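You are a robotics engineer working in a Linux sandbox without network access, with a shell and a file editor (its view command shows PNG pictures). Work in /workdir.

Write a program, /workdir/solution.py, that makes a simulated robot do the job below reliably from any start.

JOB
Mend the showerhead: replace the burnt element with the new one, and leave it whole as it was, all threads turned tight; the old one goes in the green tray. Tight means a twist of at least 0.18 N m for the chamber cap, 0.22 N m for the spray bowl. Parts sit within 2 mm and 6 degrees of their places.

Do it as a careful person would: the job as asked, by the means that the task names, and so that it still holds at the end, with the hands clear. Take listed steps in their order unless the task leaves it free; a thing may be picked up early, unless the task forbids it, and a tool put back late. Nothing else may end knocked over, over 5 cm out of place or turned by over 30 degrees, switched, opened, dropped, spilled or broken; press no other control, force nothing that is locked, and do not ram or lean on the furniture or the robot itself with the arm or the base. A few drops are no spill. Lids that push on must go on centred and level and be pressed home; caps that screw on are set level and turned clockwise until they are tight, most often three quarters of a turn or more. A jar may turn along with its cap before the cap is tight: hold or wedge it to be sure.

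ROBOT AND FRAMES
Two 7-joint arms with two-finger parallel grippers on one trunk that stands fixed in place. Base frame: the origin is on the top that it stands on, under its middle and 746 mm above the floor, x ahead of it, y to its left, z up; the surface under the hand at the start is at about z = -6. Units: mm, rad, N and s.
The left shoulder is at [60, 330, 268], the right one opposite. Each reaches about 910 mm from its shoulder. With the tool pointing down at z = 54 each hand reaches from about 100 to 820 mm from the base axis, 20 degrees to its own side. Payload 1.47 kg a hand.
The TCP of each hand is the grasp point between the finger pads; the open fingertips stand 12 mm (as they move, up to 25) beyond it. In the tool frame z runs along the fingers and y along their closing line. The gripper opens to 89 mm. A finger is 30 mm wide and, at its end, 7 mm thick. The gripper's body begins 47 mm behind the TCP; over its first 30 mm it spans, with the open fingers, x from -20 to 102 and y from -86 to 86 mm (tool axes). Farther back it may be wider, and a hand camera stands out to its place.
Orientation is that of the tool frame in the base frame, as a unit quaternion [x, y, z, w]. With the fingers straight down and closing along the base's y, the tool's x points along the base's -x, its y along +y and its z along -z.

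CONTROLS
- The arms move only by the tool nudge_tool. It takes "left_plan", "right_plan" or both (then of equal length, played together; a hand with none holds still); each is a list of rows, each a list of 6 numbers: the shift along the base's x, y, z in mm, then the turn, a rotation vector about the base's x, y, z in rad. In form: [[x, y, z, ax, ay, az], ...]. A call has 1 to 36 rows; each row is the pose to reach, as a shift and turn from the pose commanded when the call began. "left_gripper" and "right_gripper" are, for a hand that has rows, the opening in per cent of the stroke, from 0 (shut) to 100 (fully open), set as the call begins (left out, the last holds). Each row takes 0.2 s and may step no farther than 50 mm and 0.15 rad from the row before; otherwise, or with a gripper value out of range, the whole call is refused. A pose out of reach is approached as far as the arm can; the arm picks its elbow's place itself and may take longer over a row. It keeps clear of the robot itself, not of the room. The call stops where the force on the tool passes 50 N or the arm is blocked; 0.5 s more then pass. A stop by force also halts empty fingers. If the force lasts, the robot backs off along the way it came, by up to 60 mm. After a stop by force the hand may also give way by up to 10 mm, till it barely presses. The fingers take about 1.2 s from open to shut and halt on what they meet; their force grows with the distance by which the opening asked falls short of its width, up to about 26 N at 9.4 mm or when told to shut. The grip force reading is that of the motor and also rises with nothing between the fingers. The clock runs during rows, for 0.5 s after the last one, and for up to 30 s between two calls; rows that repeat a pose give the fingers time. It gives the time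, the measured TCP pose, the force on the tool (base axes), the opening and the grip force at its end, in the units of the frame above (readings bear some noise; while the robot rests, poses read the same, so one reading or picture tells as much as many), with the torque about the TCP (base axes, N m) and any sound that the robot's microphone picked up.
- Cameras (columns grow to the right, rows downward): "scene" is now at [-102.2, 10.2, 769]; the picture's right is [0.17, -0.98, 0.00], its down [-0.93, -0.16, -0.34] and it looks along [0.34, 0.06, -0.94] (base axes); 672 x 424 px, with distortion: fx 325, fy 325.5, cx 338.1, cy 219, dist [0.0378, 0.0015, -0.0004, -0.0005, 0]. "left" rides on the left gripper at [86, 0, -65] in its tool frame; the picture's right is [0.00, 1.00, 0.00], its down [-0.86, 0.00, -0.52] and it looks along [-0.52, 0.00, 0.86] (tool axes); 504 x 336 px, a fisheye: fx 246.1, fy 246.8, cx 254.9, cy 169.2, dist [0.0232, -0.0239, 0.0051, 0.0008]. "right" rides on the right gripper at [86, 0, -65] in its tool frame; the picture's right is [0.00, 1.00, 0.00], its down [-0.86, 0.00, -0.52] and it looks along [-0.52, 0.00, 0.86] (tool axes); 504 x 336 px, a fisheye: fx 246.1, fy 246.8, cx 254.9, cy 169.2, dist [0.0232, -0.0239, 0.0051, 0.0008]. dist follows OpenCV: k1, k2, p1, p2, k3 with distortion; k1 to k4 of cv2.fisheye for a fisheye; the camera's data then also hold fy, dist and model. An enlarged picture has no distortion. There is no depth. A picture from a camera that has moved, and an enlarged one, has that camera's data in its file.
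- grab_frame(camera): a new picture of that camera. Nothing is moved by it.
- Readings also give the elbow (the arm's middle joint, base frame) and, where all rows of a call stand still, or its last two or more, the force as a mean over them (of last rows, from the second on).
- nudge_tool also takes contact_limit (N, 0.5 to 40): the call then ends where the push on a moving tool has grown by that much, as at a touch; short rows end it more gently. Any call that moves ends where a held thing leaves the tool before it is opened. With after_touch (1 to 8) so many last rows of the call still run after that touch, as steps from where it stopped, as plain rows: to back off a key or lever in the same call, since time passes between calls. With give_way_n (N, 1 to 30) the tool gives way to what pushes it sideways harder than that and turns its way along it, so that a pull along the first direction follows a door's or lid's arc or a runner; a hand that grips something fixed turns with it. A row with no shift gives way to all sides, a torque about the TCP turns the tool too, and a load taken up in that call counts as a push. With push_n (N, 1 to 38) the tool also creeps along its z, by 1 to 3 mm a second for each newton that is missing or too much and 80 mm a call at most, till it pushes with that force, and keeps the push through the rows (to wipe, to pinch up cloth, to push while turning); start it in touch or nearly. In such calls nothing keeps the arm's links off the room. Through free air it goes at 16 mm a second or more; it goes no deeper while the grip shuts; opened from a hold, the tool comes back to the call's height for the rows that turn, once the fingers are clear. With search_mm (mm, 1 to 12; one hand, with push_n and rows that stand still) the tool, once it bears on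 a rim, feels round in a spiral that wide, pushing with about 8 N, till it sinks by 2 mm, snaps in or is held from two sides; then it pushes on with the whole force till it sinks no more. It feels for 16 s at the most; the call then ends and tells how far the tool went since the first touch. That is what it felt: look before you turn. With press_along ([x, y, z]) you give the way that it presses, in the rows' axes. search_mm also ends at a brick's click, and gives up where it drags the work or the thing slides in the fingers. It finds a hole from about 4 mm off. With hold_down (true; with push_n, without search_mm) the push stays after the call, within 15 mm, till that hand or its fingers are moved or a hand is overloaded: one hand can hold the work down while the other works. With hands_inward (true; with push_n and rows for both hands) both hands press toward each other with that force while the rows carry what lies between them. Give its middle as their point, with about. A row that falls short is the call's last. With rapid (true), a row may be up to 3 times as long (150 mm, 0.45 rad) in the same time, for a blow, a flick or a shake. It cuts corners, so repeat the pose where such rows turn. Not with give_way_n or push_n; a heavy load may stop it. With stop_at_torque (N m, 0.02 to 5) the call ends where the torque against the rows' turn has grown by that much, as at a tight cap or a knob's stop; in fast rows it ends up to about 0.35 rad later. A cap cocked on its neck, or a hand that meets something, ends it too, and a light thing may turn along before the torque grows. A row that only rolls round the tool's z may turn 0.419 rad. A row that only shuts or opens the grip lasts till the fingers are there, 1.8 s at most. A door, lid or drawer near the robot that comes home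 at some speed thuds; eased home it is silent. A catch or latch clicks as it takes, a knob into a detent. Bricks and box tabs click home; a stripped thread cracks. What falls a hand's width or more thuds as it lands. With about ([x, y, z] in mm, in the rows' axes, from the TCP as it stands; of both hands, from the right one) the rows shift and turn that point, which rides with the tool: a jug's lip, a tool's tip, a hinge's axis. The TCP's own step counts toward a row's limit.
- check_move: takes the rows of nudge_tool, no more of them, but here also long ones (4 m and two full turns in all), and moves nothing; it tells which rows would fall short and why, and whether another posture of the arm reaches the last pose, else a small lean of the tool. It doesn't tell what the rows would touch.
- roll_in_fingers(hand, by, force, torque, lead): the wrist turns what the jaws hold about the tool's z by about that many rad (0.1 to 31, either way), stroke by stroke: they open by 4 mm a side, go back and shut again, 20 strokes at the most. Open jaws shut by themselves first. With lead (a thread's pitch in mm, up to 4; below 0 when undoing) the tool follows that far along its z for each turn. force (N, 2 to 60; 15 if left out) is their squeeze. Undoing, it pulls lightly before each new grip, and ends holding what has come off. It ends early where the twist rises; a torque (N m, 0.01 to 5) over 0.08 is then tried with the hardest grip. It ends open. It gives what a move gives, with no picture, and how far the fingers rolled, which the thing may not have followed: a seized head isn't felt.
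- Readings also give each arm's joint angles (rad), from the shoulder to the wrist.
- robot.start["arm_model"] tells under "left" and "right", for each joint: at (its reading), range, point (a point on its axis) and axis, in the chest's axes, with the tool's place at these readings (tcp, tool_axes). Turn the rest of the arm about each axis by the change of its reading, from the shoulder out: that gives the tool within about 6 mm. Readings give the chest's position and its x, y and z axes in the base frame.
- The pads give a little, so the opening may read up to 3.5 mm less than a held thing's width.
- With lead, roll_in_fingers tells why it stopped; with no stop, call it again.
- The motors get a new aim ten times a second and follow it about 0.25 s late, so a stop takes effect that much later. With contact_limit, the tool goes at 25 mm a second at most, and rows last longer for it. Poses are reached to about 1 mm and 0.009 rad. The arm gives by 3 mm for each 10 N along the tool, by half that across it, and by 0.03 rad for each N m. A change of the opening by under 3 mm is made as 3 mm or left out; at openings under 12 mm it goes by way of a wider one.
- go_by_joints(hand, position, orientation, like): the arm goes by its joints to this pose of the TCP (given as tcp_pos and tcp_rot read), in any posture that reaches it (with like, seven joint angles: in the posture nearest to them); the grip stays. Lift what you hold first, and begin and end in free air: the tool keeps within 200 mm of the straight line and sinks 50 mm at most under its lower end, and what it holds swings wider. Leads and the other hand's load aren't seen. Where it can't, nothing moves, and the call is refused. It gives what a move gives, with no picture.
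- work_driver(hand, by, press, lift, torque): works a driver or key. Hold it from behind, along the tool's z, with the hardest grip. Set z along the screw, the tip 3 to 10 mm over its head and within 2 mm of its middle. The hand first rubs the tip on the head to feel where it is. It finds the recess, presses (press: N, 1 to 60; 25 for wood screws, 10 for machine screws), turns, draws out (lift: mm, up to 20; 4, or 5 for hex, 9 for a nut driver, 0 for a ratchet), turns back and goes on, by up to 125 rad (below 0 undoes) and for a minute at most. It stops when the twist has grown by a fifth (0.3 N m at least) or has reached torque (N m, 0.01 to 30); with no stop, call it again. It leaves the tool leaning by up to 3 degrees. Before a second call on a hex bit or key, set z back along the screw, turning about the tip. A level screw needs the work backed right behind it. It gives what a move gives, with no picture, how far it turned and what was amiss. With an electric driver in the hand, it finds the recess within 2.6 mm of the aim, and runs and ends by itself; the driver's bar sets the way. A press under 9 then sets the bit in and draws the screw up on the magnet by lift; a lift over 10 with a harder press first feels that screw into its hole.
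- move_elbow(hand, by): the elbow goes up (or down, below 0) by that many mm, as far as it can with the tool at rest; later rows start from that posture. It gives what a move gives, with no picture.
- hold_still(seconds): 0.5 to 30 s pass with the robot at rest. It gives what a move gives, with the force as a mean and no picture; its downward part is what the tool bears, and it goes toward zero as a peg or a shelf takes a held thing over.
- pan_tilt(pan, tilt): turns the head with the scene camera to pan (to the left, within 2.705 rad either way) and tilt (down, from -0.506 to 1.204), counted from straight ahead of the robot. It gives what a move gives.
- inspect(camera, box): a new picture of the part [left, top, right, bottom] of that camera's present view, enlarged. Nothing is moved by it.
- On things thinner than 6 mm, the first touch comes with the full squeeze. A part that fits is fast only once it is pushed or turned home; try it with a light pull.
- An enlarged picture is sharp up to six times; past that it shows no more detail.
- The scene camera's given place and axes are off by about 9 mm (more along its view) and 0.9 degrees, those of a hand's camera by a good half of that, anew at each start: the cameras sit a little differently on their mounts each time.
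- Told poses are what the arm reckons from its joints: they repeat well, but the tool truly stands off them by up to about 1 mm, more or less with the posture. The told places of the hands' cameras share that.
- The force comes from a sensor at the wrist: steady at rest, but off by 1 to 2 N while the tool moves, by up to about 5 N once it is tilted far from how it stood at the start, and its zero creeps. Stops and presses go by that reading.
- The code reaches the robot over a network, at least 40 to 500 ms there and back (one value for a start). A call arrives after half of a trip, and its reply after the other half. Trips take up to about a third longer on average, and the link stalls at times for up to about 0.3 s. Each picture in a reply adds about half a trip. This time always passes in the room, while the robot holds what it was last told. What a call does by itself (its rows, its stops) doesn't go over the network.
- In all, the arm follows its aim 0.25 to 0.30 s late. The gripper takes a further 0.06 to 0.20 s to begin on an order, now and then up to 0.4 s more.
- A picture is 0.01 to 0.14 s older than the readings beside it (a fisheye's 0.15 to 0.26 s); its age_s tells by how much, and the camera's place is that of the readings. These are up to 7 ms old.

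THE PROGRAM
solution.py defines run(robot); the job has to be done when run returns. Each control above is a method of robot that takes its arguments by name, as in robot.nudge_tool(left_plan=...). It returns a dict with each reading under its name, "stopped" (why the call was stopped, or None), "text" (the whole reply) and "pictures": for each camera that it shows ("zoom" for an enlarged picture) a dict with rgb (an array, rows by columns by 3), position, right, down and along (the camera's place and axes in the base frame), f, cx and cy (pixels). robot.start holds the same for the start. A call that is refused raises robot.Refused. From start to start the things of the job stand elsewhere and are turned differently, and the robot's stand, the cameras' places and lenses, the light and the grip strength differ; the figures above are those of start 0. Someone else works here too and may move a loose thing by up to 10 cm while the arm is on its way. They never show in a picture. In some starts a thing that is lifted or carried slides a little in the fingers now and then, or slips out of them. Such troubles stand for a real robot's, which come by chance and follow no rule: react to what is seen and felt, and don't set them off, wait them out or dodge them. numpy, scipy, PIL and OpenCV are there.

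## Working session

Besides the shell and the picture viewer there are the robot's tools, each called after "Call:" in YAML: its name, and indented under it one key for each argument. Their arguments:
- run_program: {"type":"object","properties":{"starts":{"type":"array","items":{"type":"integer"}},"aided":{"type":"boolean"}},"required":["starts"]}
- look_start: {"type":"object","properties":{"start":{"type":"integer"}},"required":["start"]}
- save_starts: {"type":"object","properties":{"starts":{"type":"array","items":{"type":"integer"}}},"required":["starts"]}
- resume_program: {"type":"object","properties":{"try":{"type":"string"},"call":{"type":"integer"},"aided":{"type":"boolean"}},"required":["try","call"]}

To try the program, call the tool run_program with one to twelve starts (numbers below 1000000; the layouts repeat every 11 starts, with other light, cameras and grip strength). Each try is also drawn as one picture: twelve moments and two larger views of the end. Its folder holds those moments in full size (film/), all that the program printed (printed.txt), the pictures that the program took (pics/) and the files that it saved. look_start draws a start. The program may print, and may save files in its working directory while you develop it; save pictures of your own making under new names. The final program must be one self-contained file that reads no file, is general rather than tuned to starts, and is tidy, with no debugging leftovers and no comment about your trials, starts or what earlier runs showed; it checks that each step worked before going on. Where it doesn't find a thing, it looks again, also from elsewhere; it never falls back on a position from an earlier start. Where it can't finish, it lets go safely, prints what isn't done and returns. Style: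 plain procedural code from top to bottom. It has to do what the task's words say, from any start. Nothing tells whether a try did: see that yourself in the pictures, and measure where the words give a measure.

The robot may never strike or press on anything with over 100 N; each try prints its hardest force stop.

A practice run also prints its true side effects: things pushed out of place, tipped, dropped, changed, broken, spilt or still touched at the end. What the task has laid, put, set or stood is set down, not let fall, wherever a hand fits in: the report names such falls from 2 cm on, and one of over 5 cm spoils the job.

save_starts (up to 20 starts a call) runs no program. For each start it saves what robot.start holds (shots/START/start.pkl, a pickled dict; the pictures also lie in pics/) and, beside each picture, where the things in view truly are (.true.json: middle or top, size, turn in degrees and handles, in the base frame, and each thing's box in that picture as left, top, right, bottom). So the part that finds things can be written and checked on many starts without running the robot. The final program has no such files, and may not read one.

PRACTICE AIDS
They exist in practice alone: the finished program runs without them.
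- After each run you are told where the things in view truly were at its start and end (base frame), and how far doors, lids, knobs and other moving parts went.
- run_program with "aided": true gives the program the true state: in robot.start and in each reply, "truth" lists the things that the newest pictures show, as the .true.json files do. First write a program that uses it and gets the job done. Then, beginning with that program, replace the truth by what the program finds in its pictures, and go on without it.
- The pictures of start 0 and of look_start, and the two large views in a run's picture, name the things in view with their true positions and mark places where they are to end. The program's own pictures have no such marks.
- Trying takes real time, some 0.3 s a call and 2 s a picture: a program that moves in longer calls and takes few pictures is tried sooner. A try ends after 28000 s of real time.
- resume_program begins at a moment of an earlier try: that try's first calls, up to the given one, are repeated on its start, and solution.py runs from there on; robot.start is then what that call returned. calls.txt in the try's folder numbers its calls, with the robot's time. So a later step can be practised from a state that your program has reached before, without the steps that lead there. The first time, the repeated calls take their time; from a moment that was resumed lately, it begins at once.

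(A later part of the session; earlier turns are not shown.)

```bash
cd /workdir && ls -la . dev src && cat dev/lib0.py && cat dev/kin0.py && cat dev/ov2.py && cat src/10_geometry.py
```

```text
.:
total 44
drwxr-xr-x  8 agent agent 4096 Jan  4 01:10 .
drwxr-xr-x 22 root  root  4096 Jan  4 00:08 ..
drwxr-xr-x  2 agent agent 4096 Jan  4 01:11 dev
drwxr-xr-x  2 agent agent 4096 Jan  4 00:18 pics
drwxr-xr-x 27 agent agent 4096 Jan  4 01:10 runs
drwxr-xr-x 22 agent agent 4096 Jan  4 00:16 shots
-rw-r--r--  1 agent agent 8211 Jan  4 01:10 solution.py
drwxr-xr-x  2 agent agent 4096 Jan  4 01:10 src
drwxr-xr-x  3 agent agent 4096 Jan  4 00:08 start0

dev:
total 88
drwxr-xr-x 2 agent agent 4096 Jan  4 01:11 .
drwxr-xr-x 8 agent agent 4096 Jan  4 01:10 ..
-rw-r--r-- 1 agent agent 1126 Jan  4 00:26 e1.py
-rw-r--r-- 1 agent agent 1715 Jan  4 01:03 e10.py
-rw-r--r-- 1 agent agent 1439 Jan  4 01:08 e11.py
-rw-r--r-- 1 agent agent 1563 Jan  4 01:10 e12.py
-rw-r--r-- 1 agent agent 1352 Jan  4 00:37 e2.py
-rw-r--r-- 1 agent agent  794 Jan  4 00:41 e3.py
-rw-r--r-- 1 agent agent  779 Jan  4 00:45 e4.py
-rw-r--r-- 1 agent agent 1040 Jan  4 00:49 e5.py
-rw-r--r-- 1 agent agent  620 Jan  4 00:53 e6.py
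-rw-r--r-- 1 agent agent  392 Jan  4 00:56 e7.py
-rw-r--r-- 1 agent agent 1185 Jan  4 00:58 e8.py
-rw-r--r-- 1 agent agent 1507 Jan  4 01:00 e9.py
-rw-r--r-- 1 agent agent 2965 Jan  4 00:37 kin0.py
-rw-r--r-- 1 agent agent 3672 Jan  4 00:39 lib0.py
-rw-r--r-- 1 agent agent 2350 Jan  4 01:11 m1.py
-rw-r--r-- 1 agent agent 2177 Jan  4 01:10 ov.py
-rw-r--r-- 1 agent agent 2223 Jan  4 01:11 ov2.py
-rw-r--r-- 1 agent agent  713 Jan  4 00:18 sheet.py
-rw-r--r-- 1 agent agent 7511 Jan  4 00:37 tmp.py

src:
total 12
drwxr-xr-x 2 agent agent 4096 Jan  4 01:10 .
drwxr-xr-x 8 agent agent 4096 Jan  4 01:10 ..
-rw-r--r-- 1 agent agent 1843 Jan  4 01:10 10_geometry.py
import numpy as np, cv2, pickle
from scipy.spatial.transform import Rotation as Rot
np.set_printoptions(precision=3, suppress=True, linewidth=200)
S = {}
def note(r):
    for k, v in r.items():
        if k not in ('pictures',): S[k] = v
    return r
def pose(h):
    return np.array(S[h+'_tcp_pos'], float), Rot.from_quat(S[h+'_tcp_rot']).as_matrix()
def down(az, tilt=0.0):
    """tool down, camera side (tool x) towards azimuth az; tilt leans the wrist towards camera side"""
    x = np.array([np.cos(az), np.sin(az), 0]); z = np.array([0, 0, -1.]); y = np.cross(z, x)
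    R = np.c_[x, y, z]
    return R @ Rot.from_rotvec([0, -tilt, 0]).as_matrix()
def show(h, r, tag=''):
    p, R = pose(h)
    print(f"{tag} t={r['clock']} {h} p={p} az={np.degrees(np.arctan2(R[1,0],R[0,0])):.1f} z={R[:,2]} F={r[h+'_force']} T={r[h+'_wrist_torque']} w={r[h+'_gripper_width']} g={r[h+'_grasp_force']} q7={r[h+'_joint angles'][6]} stop={str(r['stopped'])[:110]}")
    ex = [l for l in r['text'].split('\n') if not l.startswith(('left_', 'right_', 'clock', 'chest', 'head','stopped')) and 'joints allow' not in l]
    if ex: print('      ', ex)
def rows_to(h, p, R, step=30, turn=0.12):
    p0, R0 = pose(h)
    d = np.asarray(p, float) - p0; w = Rot.from_matrix(R @ R0.T).as_rotvec()
    n = max(1, int(np.ceil(max(np.linalg.norm(d)/step, np.linalg.norm(w)/turn))))
    return [list(np.r_[d, w]*(i+1)/n) for i in range(n)]
def nudge(robot, h, rows, grip=None, tag='', **kw):
    kw[h+'_plan'] = [[float(x) for x in r] for r in rows]
    if grip is not None: kw[h+'_gripper'] = float(np.clip(grip/89*100, 0, 100))
    r = note(robot.nudge_tool(**kw)); show(h, r, tag)
    return r
def move(robot, h, p, R=None, grip=None, step=30, turn=0.12, tag='move', **kw):
    if R is None: R = pose(h)[1]
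    while True:
        rows = rows_to(h, p, R, step, turn)
        r = nudge(robot, h, rows[:36], grip, tag, **kw)
        if len(rows) <= 36 or r['stopped']: return r
def truth(r=None, robot=None):
    if robot is not None: r = robot.grab_frame(camera='scene')
    return {t['name']: t for t in r.get('truth', [])}
def ptruth(r, skip=('leaflet','tray','block')):
    for t in r.get('truth', []):
        if not any(s in t['name'] for s in skip): print('   T', t['name'], t['centre'], t['size'], t['yaw'], t['tilt'], t['foot_top_z'])
def proj(c, P):
    d = np.atleast_2d(P) - c['position']
    x, y, z = d @ c['right'], d @ c['down'], d @ c['along']
    if c.get('model') == 'fisheye':
        r = np.hypot(x, y); th = np.arctan2(r, z); k = c['dist']
        s = th*(1+k[0]*th**2+k[1]*th**4+k[2]*th**6+k[3]*th**8)/np.maximum(r, 1e-9)
        u, v = x*s, y*s
    else:
        u, v = x/z, y/z
        if 'dist' in c:
            k = c['dist']; r2 = u*u+v*v; s = 1+k[0]*r2+k[1]*r2**2+k[4]*r2**3
            u, v = u*s+2*k[2]*u*v+k[3]*(r2+2*u*u), v*s+k[2]*(r2+2*v*v)+2*k[3]*u*v
    return np.c_[c['cx']+c['f']*u, c['cy']+c.get('fy', c['f'])*v]
def handcam(robot, h):
    c = dict(robot.start['pictures'][h]) if h in robot.start.get('pictures',{}) else dict(f=246.1,fy=246.8,cx=254.9,cy=169.2,dist=[0.0232,-0.0239,0.0051,0.0008],model='fisheye')
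    p, R = pose(h)
    c.update(position=p+R@[86.3, 0, -64.2], right=R@[0, 1, 0], down=R@[-.8559, 0, -.5172], along=R@[-.5172, 0, .8559])
    return c
def zoom(robot, h, P, rad):
    c = handcam(robot, h)
    uv = proj(c, P)[0]; s = c['f']*rad/np.linalg.norm(np.array(P)-c['position'])
    box = [max(0,uv[0]-1.5*s), max(0,uv[1]-s), min(504,uv[0]+1.5*s), min(336,uv[1]+s)]
    r = robot.inspect(camera=h, box=[int(round(b)) for b in box])
    print('zoom', [int(round(b)) for b in box], r['text'], r['pictures']['zoom']['rgb'].shape)
    return r
SHOULDER = {'left': np.array([60., 330, 268]), 'right': np.array([60., -330, 268])}
SIGN = {'left': np.array([-1., 1, -1, 1, -1, 1, -1]), 'right': np.ones(7)}
LO = np.array([-3.054, -2.024, -3.054, -0.052, -3.054, -1.658, -3.054]); HI = np.array([3.054, 2.059, 3.054, 3.159, 3.054, 3.106, 3.054])
UPPER = np.array([52.5, 0, 293]); FORE = np.array([-77.5, 0, 342.5])
def rz(a):
    a = np.asarray(a, float); c, s, o = np.cos(a), np.sin(a), np.zeros_like(a)
    return np.stack([c, -s, o, s, c, o, o, o, o+1], -1).reshape(a.shape+(3, 3))
def ry(a):
    a = np.asarray(a, float); c, s, o = np.cos(a), np.sin(a), np.zeros_like(a)
    return np.stack([c, o, s, o, o+1, o, -s, o, c], -1).reshape(a.shape+(3, 3))
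def wrap(a): return (a+np.pi) % (2*np.pi)-np.pi
def ik(h, p, R, n=72):
    q7 = np.linspace(-3.0, 3.0, n)
    R6 = R @ rz(np.pi-q7)
    d = p - 246.8*R[:, 2] + 76*R6[:, :, 0] - SHOULDER[h]
    with np.errstate(invalid='ignore'):
        q4 = 0.3998+np.arccos(((d*d).sum(1)-UPPER@UPPER-FORE@FORE)/(2*np.linalg.norm(UPPER)*np.linalg.norm(FORE)))
        d4 = ry(-q4)@UPPER+FORE; d6 = np.einsum('nji,nj->ni', R6, d)
        out = []
        for s in (1, -1):
            q6 = wrap(-np.arctan2(d6[:, 0], d6[:, 2])+s*np.arccos(d4[:, 2]/np.hypot(d6[:, 0], d6[:, 2])))
            d5 = np.einsum('nij,nj->ni', ry(q6), d6)
            q5 = wrap(np.arctan2(0, d4[:, 0])-np.arctan2(d5[:, 1], d5[:, 0]))
            R3 = R6@ry(-q6)@rz(-q5)@ry(-q4)
            for t in (1, -1):
                q2 = t*np.arccos(np.clip(R3[:, 2, 2], -1, 1))
                q1 = np.arctan2(t*R3[:, 1, 2], t*R3[:, 0, 2]); q3 = np.arctan2(t*R3[:, 2, 1], -t*R3[:, 2, 0])
                out.append(np.c_[q1, q2, q3, q4, q5, q6, q7])
        q = np.vstack(out)*SIGN[h]
        return q[((q > LO) & (q < HI)).all(1)]
def fk(h, q):
    q = np.atleast_2d(q)*SIGN[h]
    R1 = rz(q[:, 0]); R2 = R1@ry(q[:, 1]); R3 = R2@rz(q[:, 2]); E = SHOULDER[h]+R3@UPPER
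    R4 = R3@ry(q[:, 3]); W = E+R4@FORE; R5 = R4@rz(q[:, 4]); R6 = R5@ry(q[:, 5])
    P = W+R6@[-76, 0, 246.8]; R = R6@rz(q[:, 6]+np.pi)
    return dict(R2=R2, R3=R3, E=E, R4=R4, W=W, R5=R5, R6=R6, P=P, R=R)
def comfort(q):
    return np.minimum(np.minimum(q-LO, HI-q), 0.6).min(-1) - 0.25*np.abs(q[..., 4])-0.1*np.abs(q[...,2])
def best_q(h,p,R):
    q=ik(h,np.asarray(p,float),R,240)
    return q[np.argmax(comfort(q))] if len(q) else None
def hold_R(u, out, side, flip=1):
    """u: unit vector along the pipe, away from the bowl"""
    up = np.array([0, 0, 1.]); n = np.cross(up, u)
    a = np.cos(side)*up+np.sin(side)*n
    z = -(np.cos(out)*a+np.sin(out)*u); x = flip*(np.cos(out)*u-np.sin(out)*a)
    return np.c_[x, np.cross(z, x), z]
def joints(robot,h,p,R,like=None,tag='joints'):
    if like is None: like=best_q(h,p,R)
    r=note(robot.go_by_joints(hand=h,position=[float(x) for x in p],orientation=[float(x) for x in Rot.from_matrix(R).as_quat()],like=[float(x) for x in like]))
    print('like',like); show(h,r,tag); return r
exec(open('dev/lib0.py').read()); exec(open('dev/kin0.py').read())
import glob
def balls(h,q,op=89):
    f={k:v[0] for k,v in fk(h,q).items()}; B=[]
    S_=SHOULDER[h]; m=np.array([1,SIGN[h][0],1])
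    for z in (30,110,190): B.append((*S_[:2],z,62))
    for R,o,L in ((f['R2'],S_,[(0,-15,0,62),(0,65,0,58),(0,65,80,58),(0,55,140,58),(0,0,150,55)]),(f['R3'],S_,[(10,0,220,55),(52,25,293,55)]),
       (f['R4'],f['E'],[(0,-65,0,52),(-50,-55,60,52),(-77,-10,130,50),(-77,0,200,48)]),(f['R5'],f['W'],[(0,-15,-100,45),(0,-55,-55,35),(0,-55,0,40)]),(f['R6'],f['W'],[(0,15,0,45),(-76,0,0,45),(-76,0,60,45)]),
       (f['R'],f['P'],[(0,0,-130,45),(0,20,-90,35),(0,-20,-90,35),(55,0,-80,22),(90,0,-70,24)]+[(0,s*(op/2+a),z,r) for s in (1,-1) for a,z,r in ((4,8,16),(10,-18,18),(24,-45,22))])):
        for l in L: B.append((*(o+R@(m*l[:3])),l[3]))
    return np.array(B)
ims=[]
for c,Q,W in pickle.load(open(sorted(glob.glob('runs/*/snaps.pkl'))[-1],'rb')):
    sc=504/c['rgb'].shape[0]; im=cv2.resize(c['rgb'][...,::-1],None,fx=sc,fy=sc)
    for h,q in Q.items():
        for b in balls(h,q,W[h]):
            d=b[:3]-c['position']
            if d@c['along']<b[3]*1.2 or np.linalg.norm(d)<150: continue
            e1=np.cross(d,[0.1,0.2,1]); e1/=np.linalg.norm(e1); e2=np.cross(d,e1); e2/=np.linalg.norm(e2)
            a=np.linspace(0,6.28,24)[:,None]; uv=proj(c,b[:3]+b[3]*(np.cos(a)*e1+np.sin(a)*e2))*sc
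            cv2.polylines(im,[uv.astype(np.int32)],True,(0,0,255),1)
    for lo,hi in (((-50,-50,0),(50,50,100)),((-110,-28,95),(72,28,125)),((-25,-20,125),(15,20,700))):
        C=np.array([[(lo,hi)[i>>k&1][k] for k in range(3)] for i in range(8)],float)
        for i in range(8):
            for k in range(3):
                if not i>>k&1:
                    P=np.linspace(C[i],C[i|1<<k],20); P=P[(P-c['position'])@c['along']>60]
                    if len(P): cv2.polylines(im,[(proj(c,P)*sc).astype(np.int32)],False,(0,255,0),1)
    ims.append(im)
r1=np.hstack(ims[:3]+ims[5:6]); r2=np.hstack(ims[3:5]+ims[6:]); w=max(r1.shape[1],r2.shape[1])
o=np.zeros((1008,w,3),np.uint8); o[:504,:r1.shape[1]]=r1; o[504:,:r2.shape[1]]=r2; cv2.imwrite('pics/a.png',cv2.resize(o,None,fx=.85,fy=.85,interpolation=cv2.INTER_AREA))
# ---------------------------------------------------------------- geometry

def wrap(angle, period=2 * np.pi):
    return (angle + period / 2) % period - period / 2


def unit(v):
    return v / np.maximum(np.linalg.norm(v, axis=-1, keepdims=True), 1e-9)


def rot_z(angle):
    a = np.asarray(angle, float)
    c, s, o = np.cos(a), np.sin(a), np.zeros_like(a)
    return np.stack([c, -s, o, s, c, o, o, o, o + 1], -1).reshape(a.shape + (3, 3))


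def rot_y(angle):
    a = np.asarray(angle, float)
    c, s, o = np.cos(a), np.sin(a), np.zeros_like(a)
    return np.stack([c, o, s, o, o + 1, o, -s, o, c], -1).reshape(a.shape + (3, 3))


def frame(position=(0, 0, 0), axes=np.eye(3)):
    T = np.eye(4)
    T[:3, :3], T[:3, 3] = axes, position
    return T


def upright(x, y, z, yaw=0.0):
    return frame((x, y, z), rot_z(yaw))


def pointing_down(position, azimuth):
    """Tool pose with the fingers down and the camera's side toward the azimuth."""
    return frame(position, rot_z(azimuth) @ np.diag([1.0, -1.0, -1.0]))


def from_step(step):
    """Frame from a shift and a rotation vector."""
    return frame(step[:3], Rotation.from_rotvec(step[3:]).as_matrix())


def to_step(T):
    return np.r_[T[:3, 3], Rotation.from_matrix(T[:3, :3]).as_rotvec()]


def step_between(A, B):
    """The shift and turn, in base axes, that lead from pose A to pose B."""
    return np.r_[B[:3, 3] - A[:3, 3], Rotation.from_matrix(B[:3, :3] @ A[:3, :3].T).as_rotvec()]


def raised(T, height):
    return frame((0, 0, height)) @ T


def apply(T, points):
    return np.asarray(points, float) @ T[:3, :3].T + T[:3, 3]


def yaw_of(T):
    return np.arctan2(T[1, 0], T[0, 0])


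def tilt_of(T):
    return np.arccos(np.clip(T[2, 2], -1, 1))


def apart(A, B):
    """Level distance between two poses."""
    return np.linalg.norm(A[:2, 3] - B[:2, 3])
```

```bash
cd /workdir && ls runs | head -50; ls shots/0 shots/0/pics; cat shots/0/pics/*scene*.true.json | head -120; cat solution.py
```

```text
002_start1
003_start8
004_start0
005_start0
006_start0
007_start0
008_start0
009_start0
010_start0
011_start0
012_start0
013_start0
014_start0
014_start1
014_start10
014_start11
014_start2
014_start3
014_start4
014_start5
014_start6
014_start7
014_start8
014_start9
015_start3
shots/0:
pics
start.pkl

shots/0/pics:
000_left.json
000_left.png
000_left.true.json
000_right.json
000_right.png
000_right.true.json
000_scene.json
000_scene.png
000_scene.true.json
{"time_s": 0.0, "things": [{"name": "showerhead body", "centre": [184.0, 90.0, 25.0], "size": [185.0, 108.0, 62.0], "yaw": -102.0, "tilt": 0, "foot_top_z": [-6.0, 56.0], "box": [291, 196, 362, 238]}, {"name": "new element", "centre": [287.0, 79.0, 25.0], "size": [32.0, 32.0, 62.0], "yaw": -155.0, "tilt": 0, "foot_top_z": [-6.0, 56.0], "box": [332, 167, 344, 180]}, {"name": "spray bowl", "centre": [176.0, 53.0, 84.0], "size": [118.0, 118.0, 89.0], "yaw": -102.0, "tilt": 0, "foot_top_z": [39.0, 128.0], "box": [313, 178, 367, 236]}, {"name": "green tray", "top": [107.0, -146.0, -2.0], "size": [120.0, 90.0], "yaw": -124.0}, {"name": "showerhead leaflet", "centre": [458.0, 41.0, 127.0], "size": [420.0, 193.0, 265.0], "yaw": -102.0, "tilt": 0, "foot_top_z": [-6.0, 260.0], "box": [278, 5, 478, 180]}, {"name": "small wooden block", "centre": [236.0, -103.0, 1.0], "size": [60.0, 60.0, 14.0], "yaw": -97.0, "tilt": 0, "foot_top_z": [-6.0, 8.0], "box": [390, 194, 419, 222]}, {"name": "tray", "centre": [107.0, -146.0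, 8.0], "size": [130.0, 100.0, 28.0], "yaw": -124.0, "tilt": 0, "foot_top_z": [-6.0, 22.0], "box": [385, 227, 452, 292]}]}import numpy as np, cv2, pickle
from scipy.spatial.transform import Rotation as Rot
np.set_printoptions(precision=3, suppress=True, linewidth=200)
S = {}
def note(r):
    for k, v in r.items():
        if k not in ('pictures',): S[k] = v
    return r
def pose(h):
    return np.array(S[h+'_tcp_pos'], float), Rot.from_quat(S[h+'_tcp_rot']).as_matrix()
def down(az, tilt=0.0):
    """tool down, camera side (tool x) towards azimuth az; tilt leans the wrist towards camera side"""
    x = np.array([np.cos(az), np.sin(az), 0]); z = np.array([0, 0, -1.]); y = np.cross(z, x)
    R = np.c_[x, y, z]
    return R @ Rot.from_rotvec([0, -tilt, 0]).as_matrix()
def show(h, r, tag=''):
    return
    p, R = pose(h)
    print(f"{tag} t={r['clock']} {h} p={p} az={np.degrees(np.arctan2(R[1,0],R[0,0])):.1f} z={R[:,2]} F={r[h+'_force']} T={r[h+'_wrist_torque']} w={r[h+'_gripper_width']} g={r[h+'_grasp_force']} q7={r[h+'_joint angles'][6]} stop={str(r['stopped'])[:110]}")
    ex = [l for l in r['text'].split('\n') if not l.startswith(('left_', 'right_', 'clock', 'chest', 'head','stopped')) and 'joints allow' not in l]
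    if ex: print('      ', ex)
def rows_to(h, p, R, step=30, turn=0.12):
    p0, R0 = pose(h)
    d = np.asarray(p, float) - p0; w = Rot.from_matrix(R @ R0.T).as_rotvec()
    n = max(1, int(np.ceil(max(np.linalg.norm(d)/step, np.linalg.norm(w)/turn))))
    return [list(np.r_[d, w]*(i+1)/n) for i in range(n)]
def nudge(robot, h, rows, grip=None, tag='', **kw):
    kw[h+'_plan'] = [[float(x) for x in r] for r in rows]
    if grip is not None: kw[h+'_gripper'] = float(np.clip(grip/89*100, 0, 100))
    r = note(robot.nudge_tool(**kw)); show(h, r, tag)
    return r
def move(robot, h, p, R=None, grip=None, step=30, turn=0.12, tag='move', **kw):
    if R is None: R = pose(h)[1]
    while True:
        rows = rows_to(h, p, R, step, turn)
        r = nudge(robot, h, rows[:36], grip, tag, **kw)
        if len(rows) <= 36 or r['stopped']: return r
def truth(r=None, robot=None):
    if robot is not None: r = robot.grab_frame(camera='scene')
    return {t['name']: t for t in r.get('truth', [])}
def ptruth(r, skip=('leaflet','tray','block')):
    for t in r.get('truth', []):
        if not any(s in t['name'] for s in skip): print('   T', t['name'], t['centre'], t['size'], t['yaw'], t['tilt'], t['foot_top_z'])
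def proj(c, P):
    d = np.atleast_2d(P) - c['position']
    x, y, z = d @ c['right'], d @ c['down'], d @ c['along']
    if c.get('model') == 'fisheye':
        r = np.hypot(x, y); th = np.arctan2(r, z); k = c['dist']
        s = th*(1+k[0]*th**2+k[1]*th**4+k[2]*th**6+k[3]*th**8)/np.maximum(r, 1e-9)
        u, v = x*s, y*s
    else:
        u, v = x/z, y/z
        if 'dist' in c:
            k = c['dist']; r2 = u*u+v*v; s = 1+k[0]*r2+k[1]*r2**2+k[4]*r2**3
            u, v = u*s+2*k[2]*u*v+k[3]*(r2+2*u*u), v*s+k[2]*(r2+2*v*v)+2*k[3]*u*v
    return np.c_[c['cx']+c['f']*u, c['cy']+c.get('fy', c['f'])*v]
def handcam(robot, h):
    c = dict(robot.start['pictures'][h]) if h in robot.start.get('pictures',{}) else dict(f=246.1,fy=246.8,cx=254.9,cy=169.2,dist=[0.0232,-0.0239,0.0051,0.0008],model='fisheye')
    p, R = pose(h)
    c.update(position=p+R@[86.3, 0, -64.2], right=R@[0, 1, 0], down=R@[-.8559, 0, -.5172], along=R@[-.5172, 0, .8559])
    return c
def zoom(robot, h, P, rad):
    c = handcam(robot, h)
    uv = proj(c, P)[0]; s = c['f']*rad/np.linalg.norm(np.array(P)-c['position'])
    box = [max(0,uv[0]-1.5*s), max(0,uv[1]-s), min(504,uv[0]+1.5*s), min(336,uv[1]+s)]
    r = robot.inspect(camera=h, box=[int(round(b)) for b in box])
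    print('zoom', [int(round(b)) for b in box], r['text'], r['pictures']['zoom']['rgb'].shape)
    return r
SHOULDER = {'left': np.array([60., 330, 268]), 'right': np.array([60., -330, 268])}
SIGN = {'left': np.array([-1., 1, -1, 1, -1, 1, -1]), 'right': np.ones(7)}
LO = np.array([-3.054, -2.024, -3.054, -0.052, -3.054, -1.658, -3.054]); HI = np.array([3.054, 2.059, 3.054, 3.159, 3.054, 3.106, 3.054])
UPPER = np.array([52.5, 0, 293]); FORE = np.array([-77.5, 0, 342.5])
def rz(a):
    a = np.asarray(a, float); c, s, o = np.cos(a), np.sin(a), np.zeros_like(a)
    return np.stack([c, -s, o, s, c, o, o, o, o+1], -1).reshape(a.shape+(3, 3))
def ry(a):
    a = np.asarray(a, float); c, s, o = np.cos(a), np.sin(a), np.zeros_like(a)
    return np.stack([c, o, s, o, o+1, o, -s, o, c], -1).reshape(a.shape+(3, 3))
def wrap(a): return (a+np.pi) % (2*np.pi)-np.pi
def ik(h, p, R, n=72):
    q7 = np.linspace(-3.0, 3.0, n)
    R6 = R @ rz(np.pi-q7)
    d = p - 246.8*R[:, 2] + 76*R6[:, :, 0] - SHOULDER[h]
    with np.errstate(invalid='ignore'):
        q4 = 0.3998+np.arccos(((d*d).sum(1)-UPPER@UPPER-FORE@FORE)/(2*np.linalg.norm(UPPER)*np.linalg.norm(FORE)))
        d4 = ry(-q4)@UPPER+FORE; d6 = np.einsum('nji,nj->ni', R6, d)
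        out = []
        for s in (1, -1):
            q6 = wrap(-np.arctan2(d6[:, 0], d6[:, 2])+s*np.arccos(d4[:, 2]/np.hypot(d6[:, 0], d6[:, 2])))
            d5 = np.einsum('nij,nj->ni', ry(q6), d6)
            q5 = wrap(np.arctan2(0, d4[:, 0])-np.arctan2(d5[:, 1], d5[:, 0]))
            R3 = R6@ry(-q6)@rz(-q5)@ry(-q4)
            for t in (1, -1):
                q2 = t*np.arccos(np.clip(R3[:, 2, 2], -1, 1))
                q1 = np.arctan2(t*R3[:, 1, 2], t*R3[:, 0, 2]); q3 = np.arctan2(t*R3[:, 2, 1], -t*R3[:, 2, 0])
                out.append(np.c_[q1, q2, q3, q4, q5, q6, q7])
        q = np.vstack(out)*SIGN[h]
        return q[((q > LO) & (q < HI)).all(1)]
def fk(h, q):
    q = np.atleast_2d(q)*SIGN[h]
    R1 = rz(q[:, 0]); R2 = R1@ry(q[:, 1]); R3 = R2@rz(q[:, 2]); E = SHOULDER[h]+R3@UPPER
    R4 = R3@ry(q[:, 3]); W = E+R4@FORE; R5 = R4@rz(q[:, 4]); R6 = R5@ry(q[:, 5])
    P = W+R6@[-76, 0, 246.8]; R = R6@rz(q[:, 6]+np.pi)
    return dict(R2=R2, R3=R3, E=E, R4=R4, W=W, R5=R5, R6=R6, P=P, R=R)
def comfort(q):
    return np.minimum(np.minimum(q-LO, HI-q), 0.6).min(-1) - 0.25*np.abs(q[..., 4])-0.1*np.abs(q[...,2])
def best_q(h,p,R):
    q=ik(h,np.asarray(p,float),R,240)
    return q[np.argmax(comfort(q))] if len(q) else None
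def hold_R(u, out, side, flip=1):
    """u: unit vector along the pipe, away from the bowl"""
    up = np.array([0, 0, 1.]); n = np.cross(up, u)
    a = np.cos(side)*up+np.sin(side)*n
    z = -(np.cos(out)*a+np.sin(out)*u); x = flip*(np.cos(out)*u-np.sin(out)*a)
    return np.c_[x, np.cross(z, x), z]
def joints(robot,h,p,R,like=None,tag='joints'):
    if like is None: like=best_q(h,p,R)
    r=note(robot.go_by_joints(hand=h,position=[float(x) for x in p],orientation=[float(x) for x in Rot.from_matrix(R).as_quat()],like=[float(x) for x in like]))
    print('like',like); show(h,r,tag); return r
def planar(h,p,rel):
    d=np.array(p,float)-SHOULDER[h]; R=down(np.arctan2(d[1],d[0])+rel); return p,R
def goq(robot,h,q):
    f=fk(h,q); joints(robot,h,f['P'][0],f['R'][0],q)
def run(robot):
    note(robot.start); out=[]
    def snap(r):
        for c in r['pictures'].values(): out.append((c,{h:S[h+'_joint angles'] for h in SIGN},{h:S[h+'_gripper_width'] for h in SIGN}))
    for h,s in (('left',1),('right',-1)):
        p,R=pose(h); move(robot,h,[p[0],p[1],410])
        joints(robot,h,*planar(h,[310,s*500,400],0))
    # left camera looks level along -y from y = 330
    R=down(np.radians(-90),-2.1)
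    goq(robot,'left',[-0.567,-0.555,0,2.053,0,0.5,0])
    R=down(np.radians(90),1.03); 
    joints(robot,'left',[260,240,400],R)
    joints(robot,'right',[260,-30,380],down(np.radians(0)))
    snap(robot.inspect(camera='left',box=[126,40,378,292]))
    joints(robot,'right',[260,-30,380],down(np.radians(90)))
    snap(robot.inspect(camera='left',box=[126,40,378,292]))
    nudge(robot,'right',[[0]*6],grip=12)
    snap(robot.inspect(camera='left',box=[126,40,378,292]))
    joints(robot,'right',[260,-30,200],down(np.radians(90)))
    snap(robot.grab_frame(camera='scene'))
    snap(robot.grab_frame(camera='left'))
    joints(robot,'right',[200,-150,330],down(np.radians(-60),0.7))
    snap(robot.inspect(camera='right',box=[230,0,430,200]))
    joints(robot,'right',[0,-130,200],down(np.radians(90),0))
    joints(robot,'right',[0,-130,200],down(np.radians(-30),0))
    snap(robot.grab_frame(camera='right'))
    pickle.dump(out,open('snaps.pkl','wb'))
```

```bash
cd /workdir && ls runs/014_start0/pics && python3 dev/sheet.py pics/a.png 3 0.9 runs/014_start{0,1,3,7,9,10}/pics/007_scene.png; cat dev/sheet.py; cat runs/014_start0/pics/010*.json | head -40
```

```text
000_left.json
000_left.png
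000_right.json
000_right.png
000_scene.json
000_scene.png
007_scene.json
007_scene.png
008_left.json
008_left.png
009_right.json
009_right.png
010_zoom.json
010_zoom.png
011_zoom.json
011_zoom.png
012_zoom.json
012_zoom.png
014_right.json
014_right.png
016_scene.json
016_scene.png
import sys, cv2, numpy as np
def sheet(paths, out, cols=3, scale=1.0):
    ims=[cv2.imread(p) for p in paths]
    h=max(i.shape[0] for i in ims); w=max(i.shape[1] for i in ims)
    rows=(len(ims)+cols-1)//cols
    S=np.zeros((rows*h,cols*w,3),np.uint8)
    for k,(i,p) in enumerate(zip(ims,paths)):
        i=i.copy()
        cv2.putText(i,'/'.join(p.split('/')[-3:])[-40:],(4,14),0,0.45,(0,255,255),1)
        S[k//cols*h:k//cols*h+i.shape[0],k%cols*w:k%cols*w+i.shape[1]]=i
    if scale!=1: S=cv2.resize(S,None,fx=scale,fy=scale,interpolation=cv2.INTER_AREA if scale<1 else cv2.INTER_CUBIC)
    cv2.imwrite(out,S)
if __name__=='__main__':
    sheet(sys.argv[4:],sys.argv[1],int(sys.argv[2]),float(sys.argv[3]))
{"position": [-95.1, 0.1, 773.5], "right": [0.0007, -1.0, 0.0], "down": [-0.9123, -0.0006, -0.4096], "along": [0.4096, 0.0003, -0.9123], "f": 651.3, "cx": 339.7, "cy": 236.7, "age_s": 0.042}[ WARN:0@0.036] global loadsave.cpp:275 findDecoder imread_('runs/014_start9/pics/007_scene.png'): can't open/read file: check file path/integrity
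[ WARN:0@0.036] global loadsave.cpp:275 findDecoder imread_('runs/014_start10/pics/007_scene.png'): can't open/read file: check file path/integrity
Traceback (most recent call last):
  File "/workdir/dev/sheet.py", line 14, in <module>
    sheet(sys.argv[4:],sys.argv[1],int(sys.argv[2]),float(sys.argv[3]))
    ~~~~~^^^^^^^^^^^^^^^^^^^^^^^^^^^^^^^^^^^^^^^^^^^^^^^^^^^^^^^^^^^^^^
  File "/workdir/dev/sheet.py", line 4, in sheet
    h=max(i.shape[0] for i in ims); w=max(i.shape[1] for i in ims)
  File "/workdir/dev/sheet.py", line 4, in <genexpr>
    h=max(i.shape[0] for i in ims); w=max(i.shape[1] for i in ims)
          ^^^^^^^
AttributeError: 'NoneType' object has no attribute 'shape'
```

View /workdir/pics/a.png

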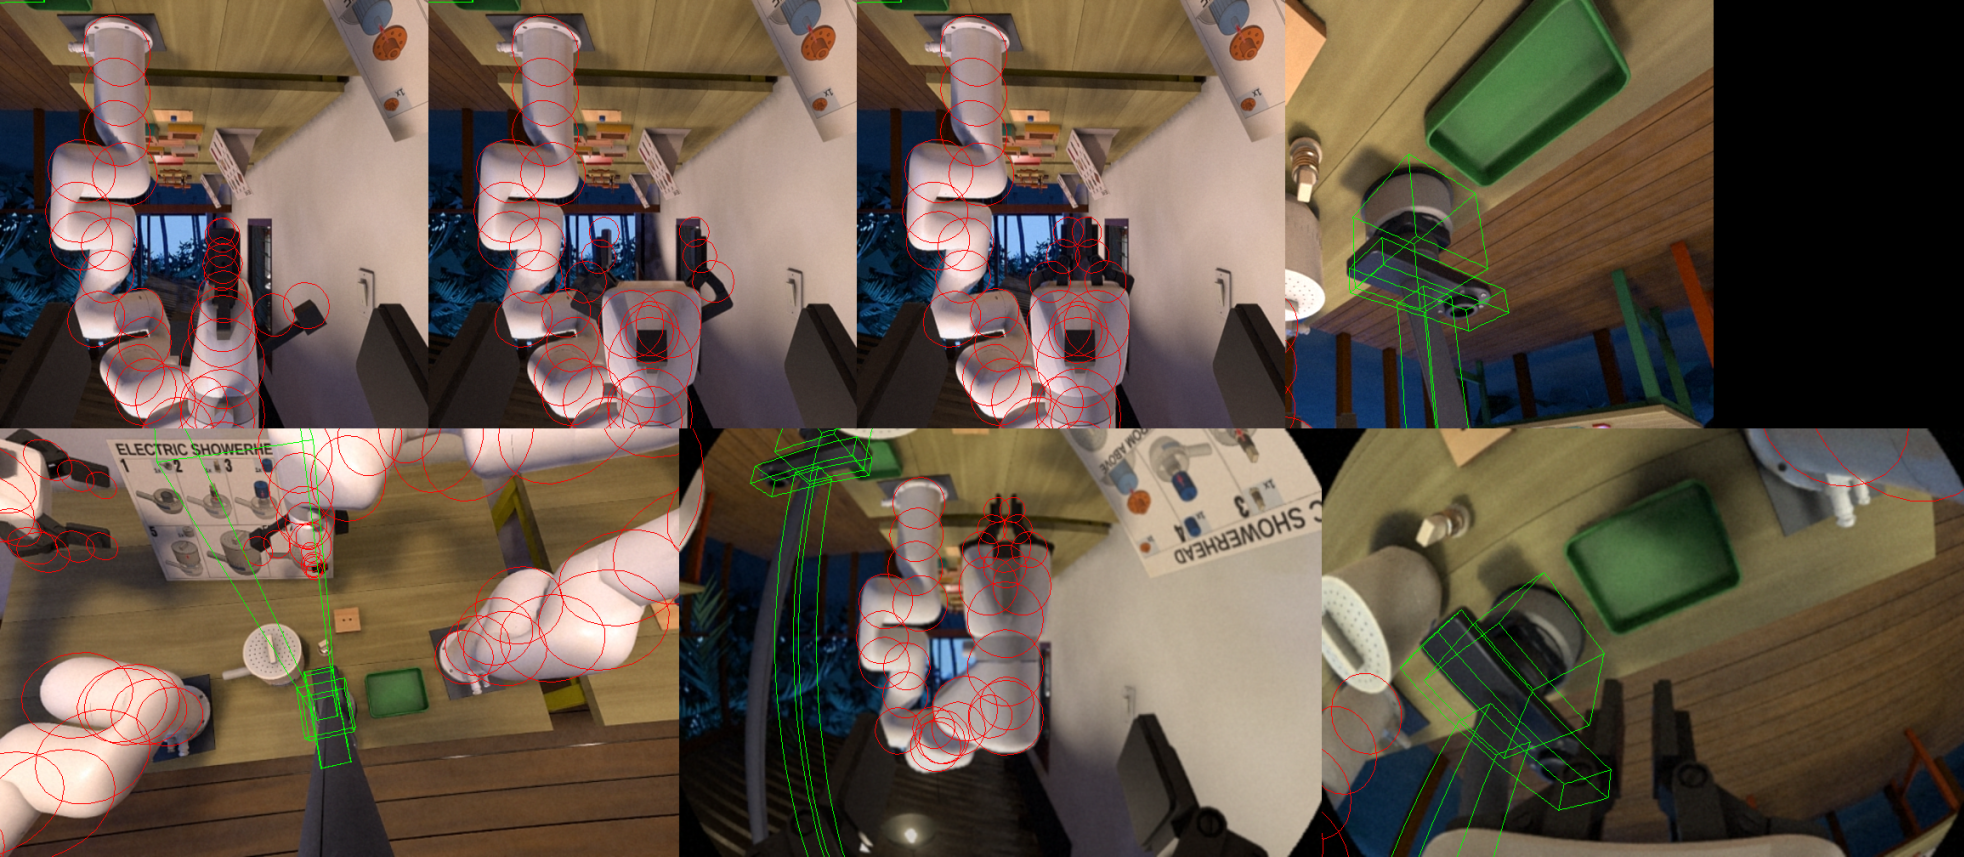

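```bash
cd /workdir && f=""; for s in 0 1 3 7 9 10 4 5 6; do f="$f $(ls runs/014_start$s/pics/*scene.png | sed -n 2p)"; done; python3 dev/sheet.py pics/a.png 3 0.95 $f
```

```text
(no output)
```

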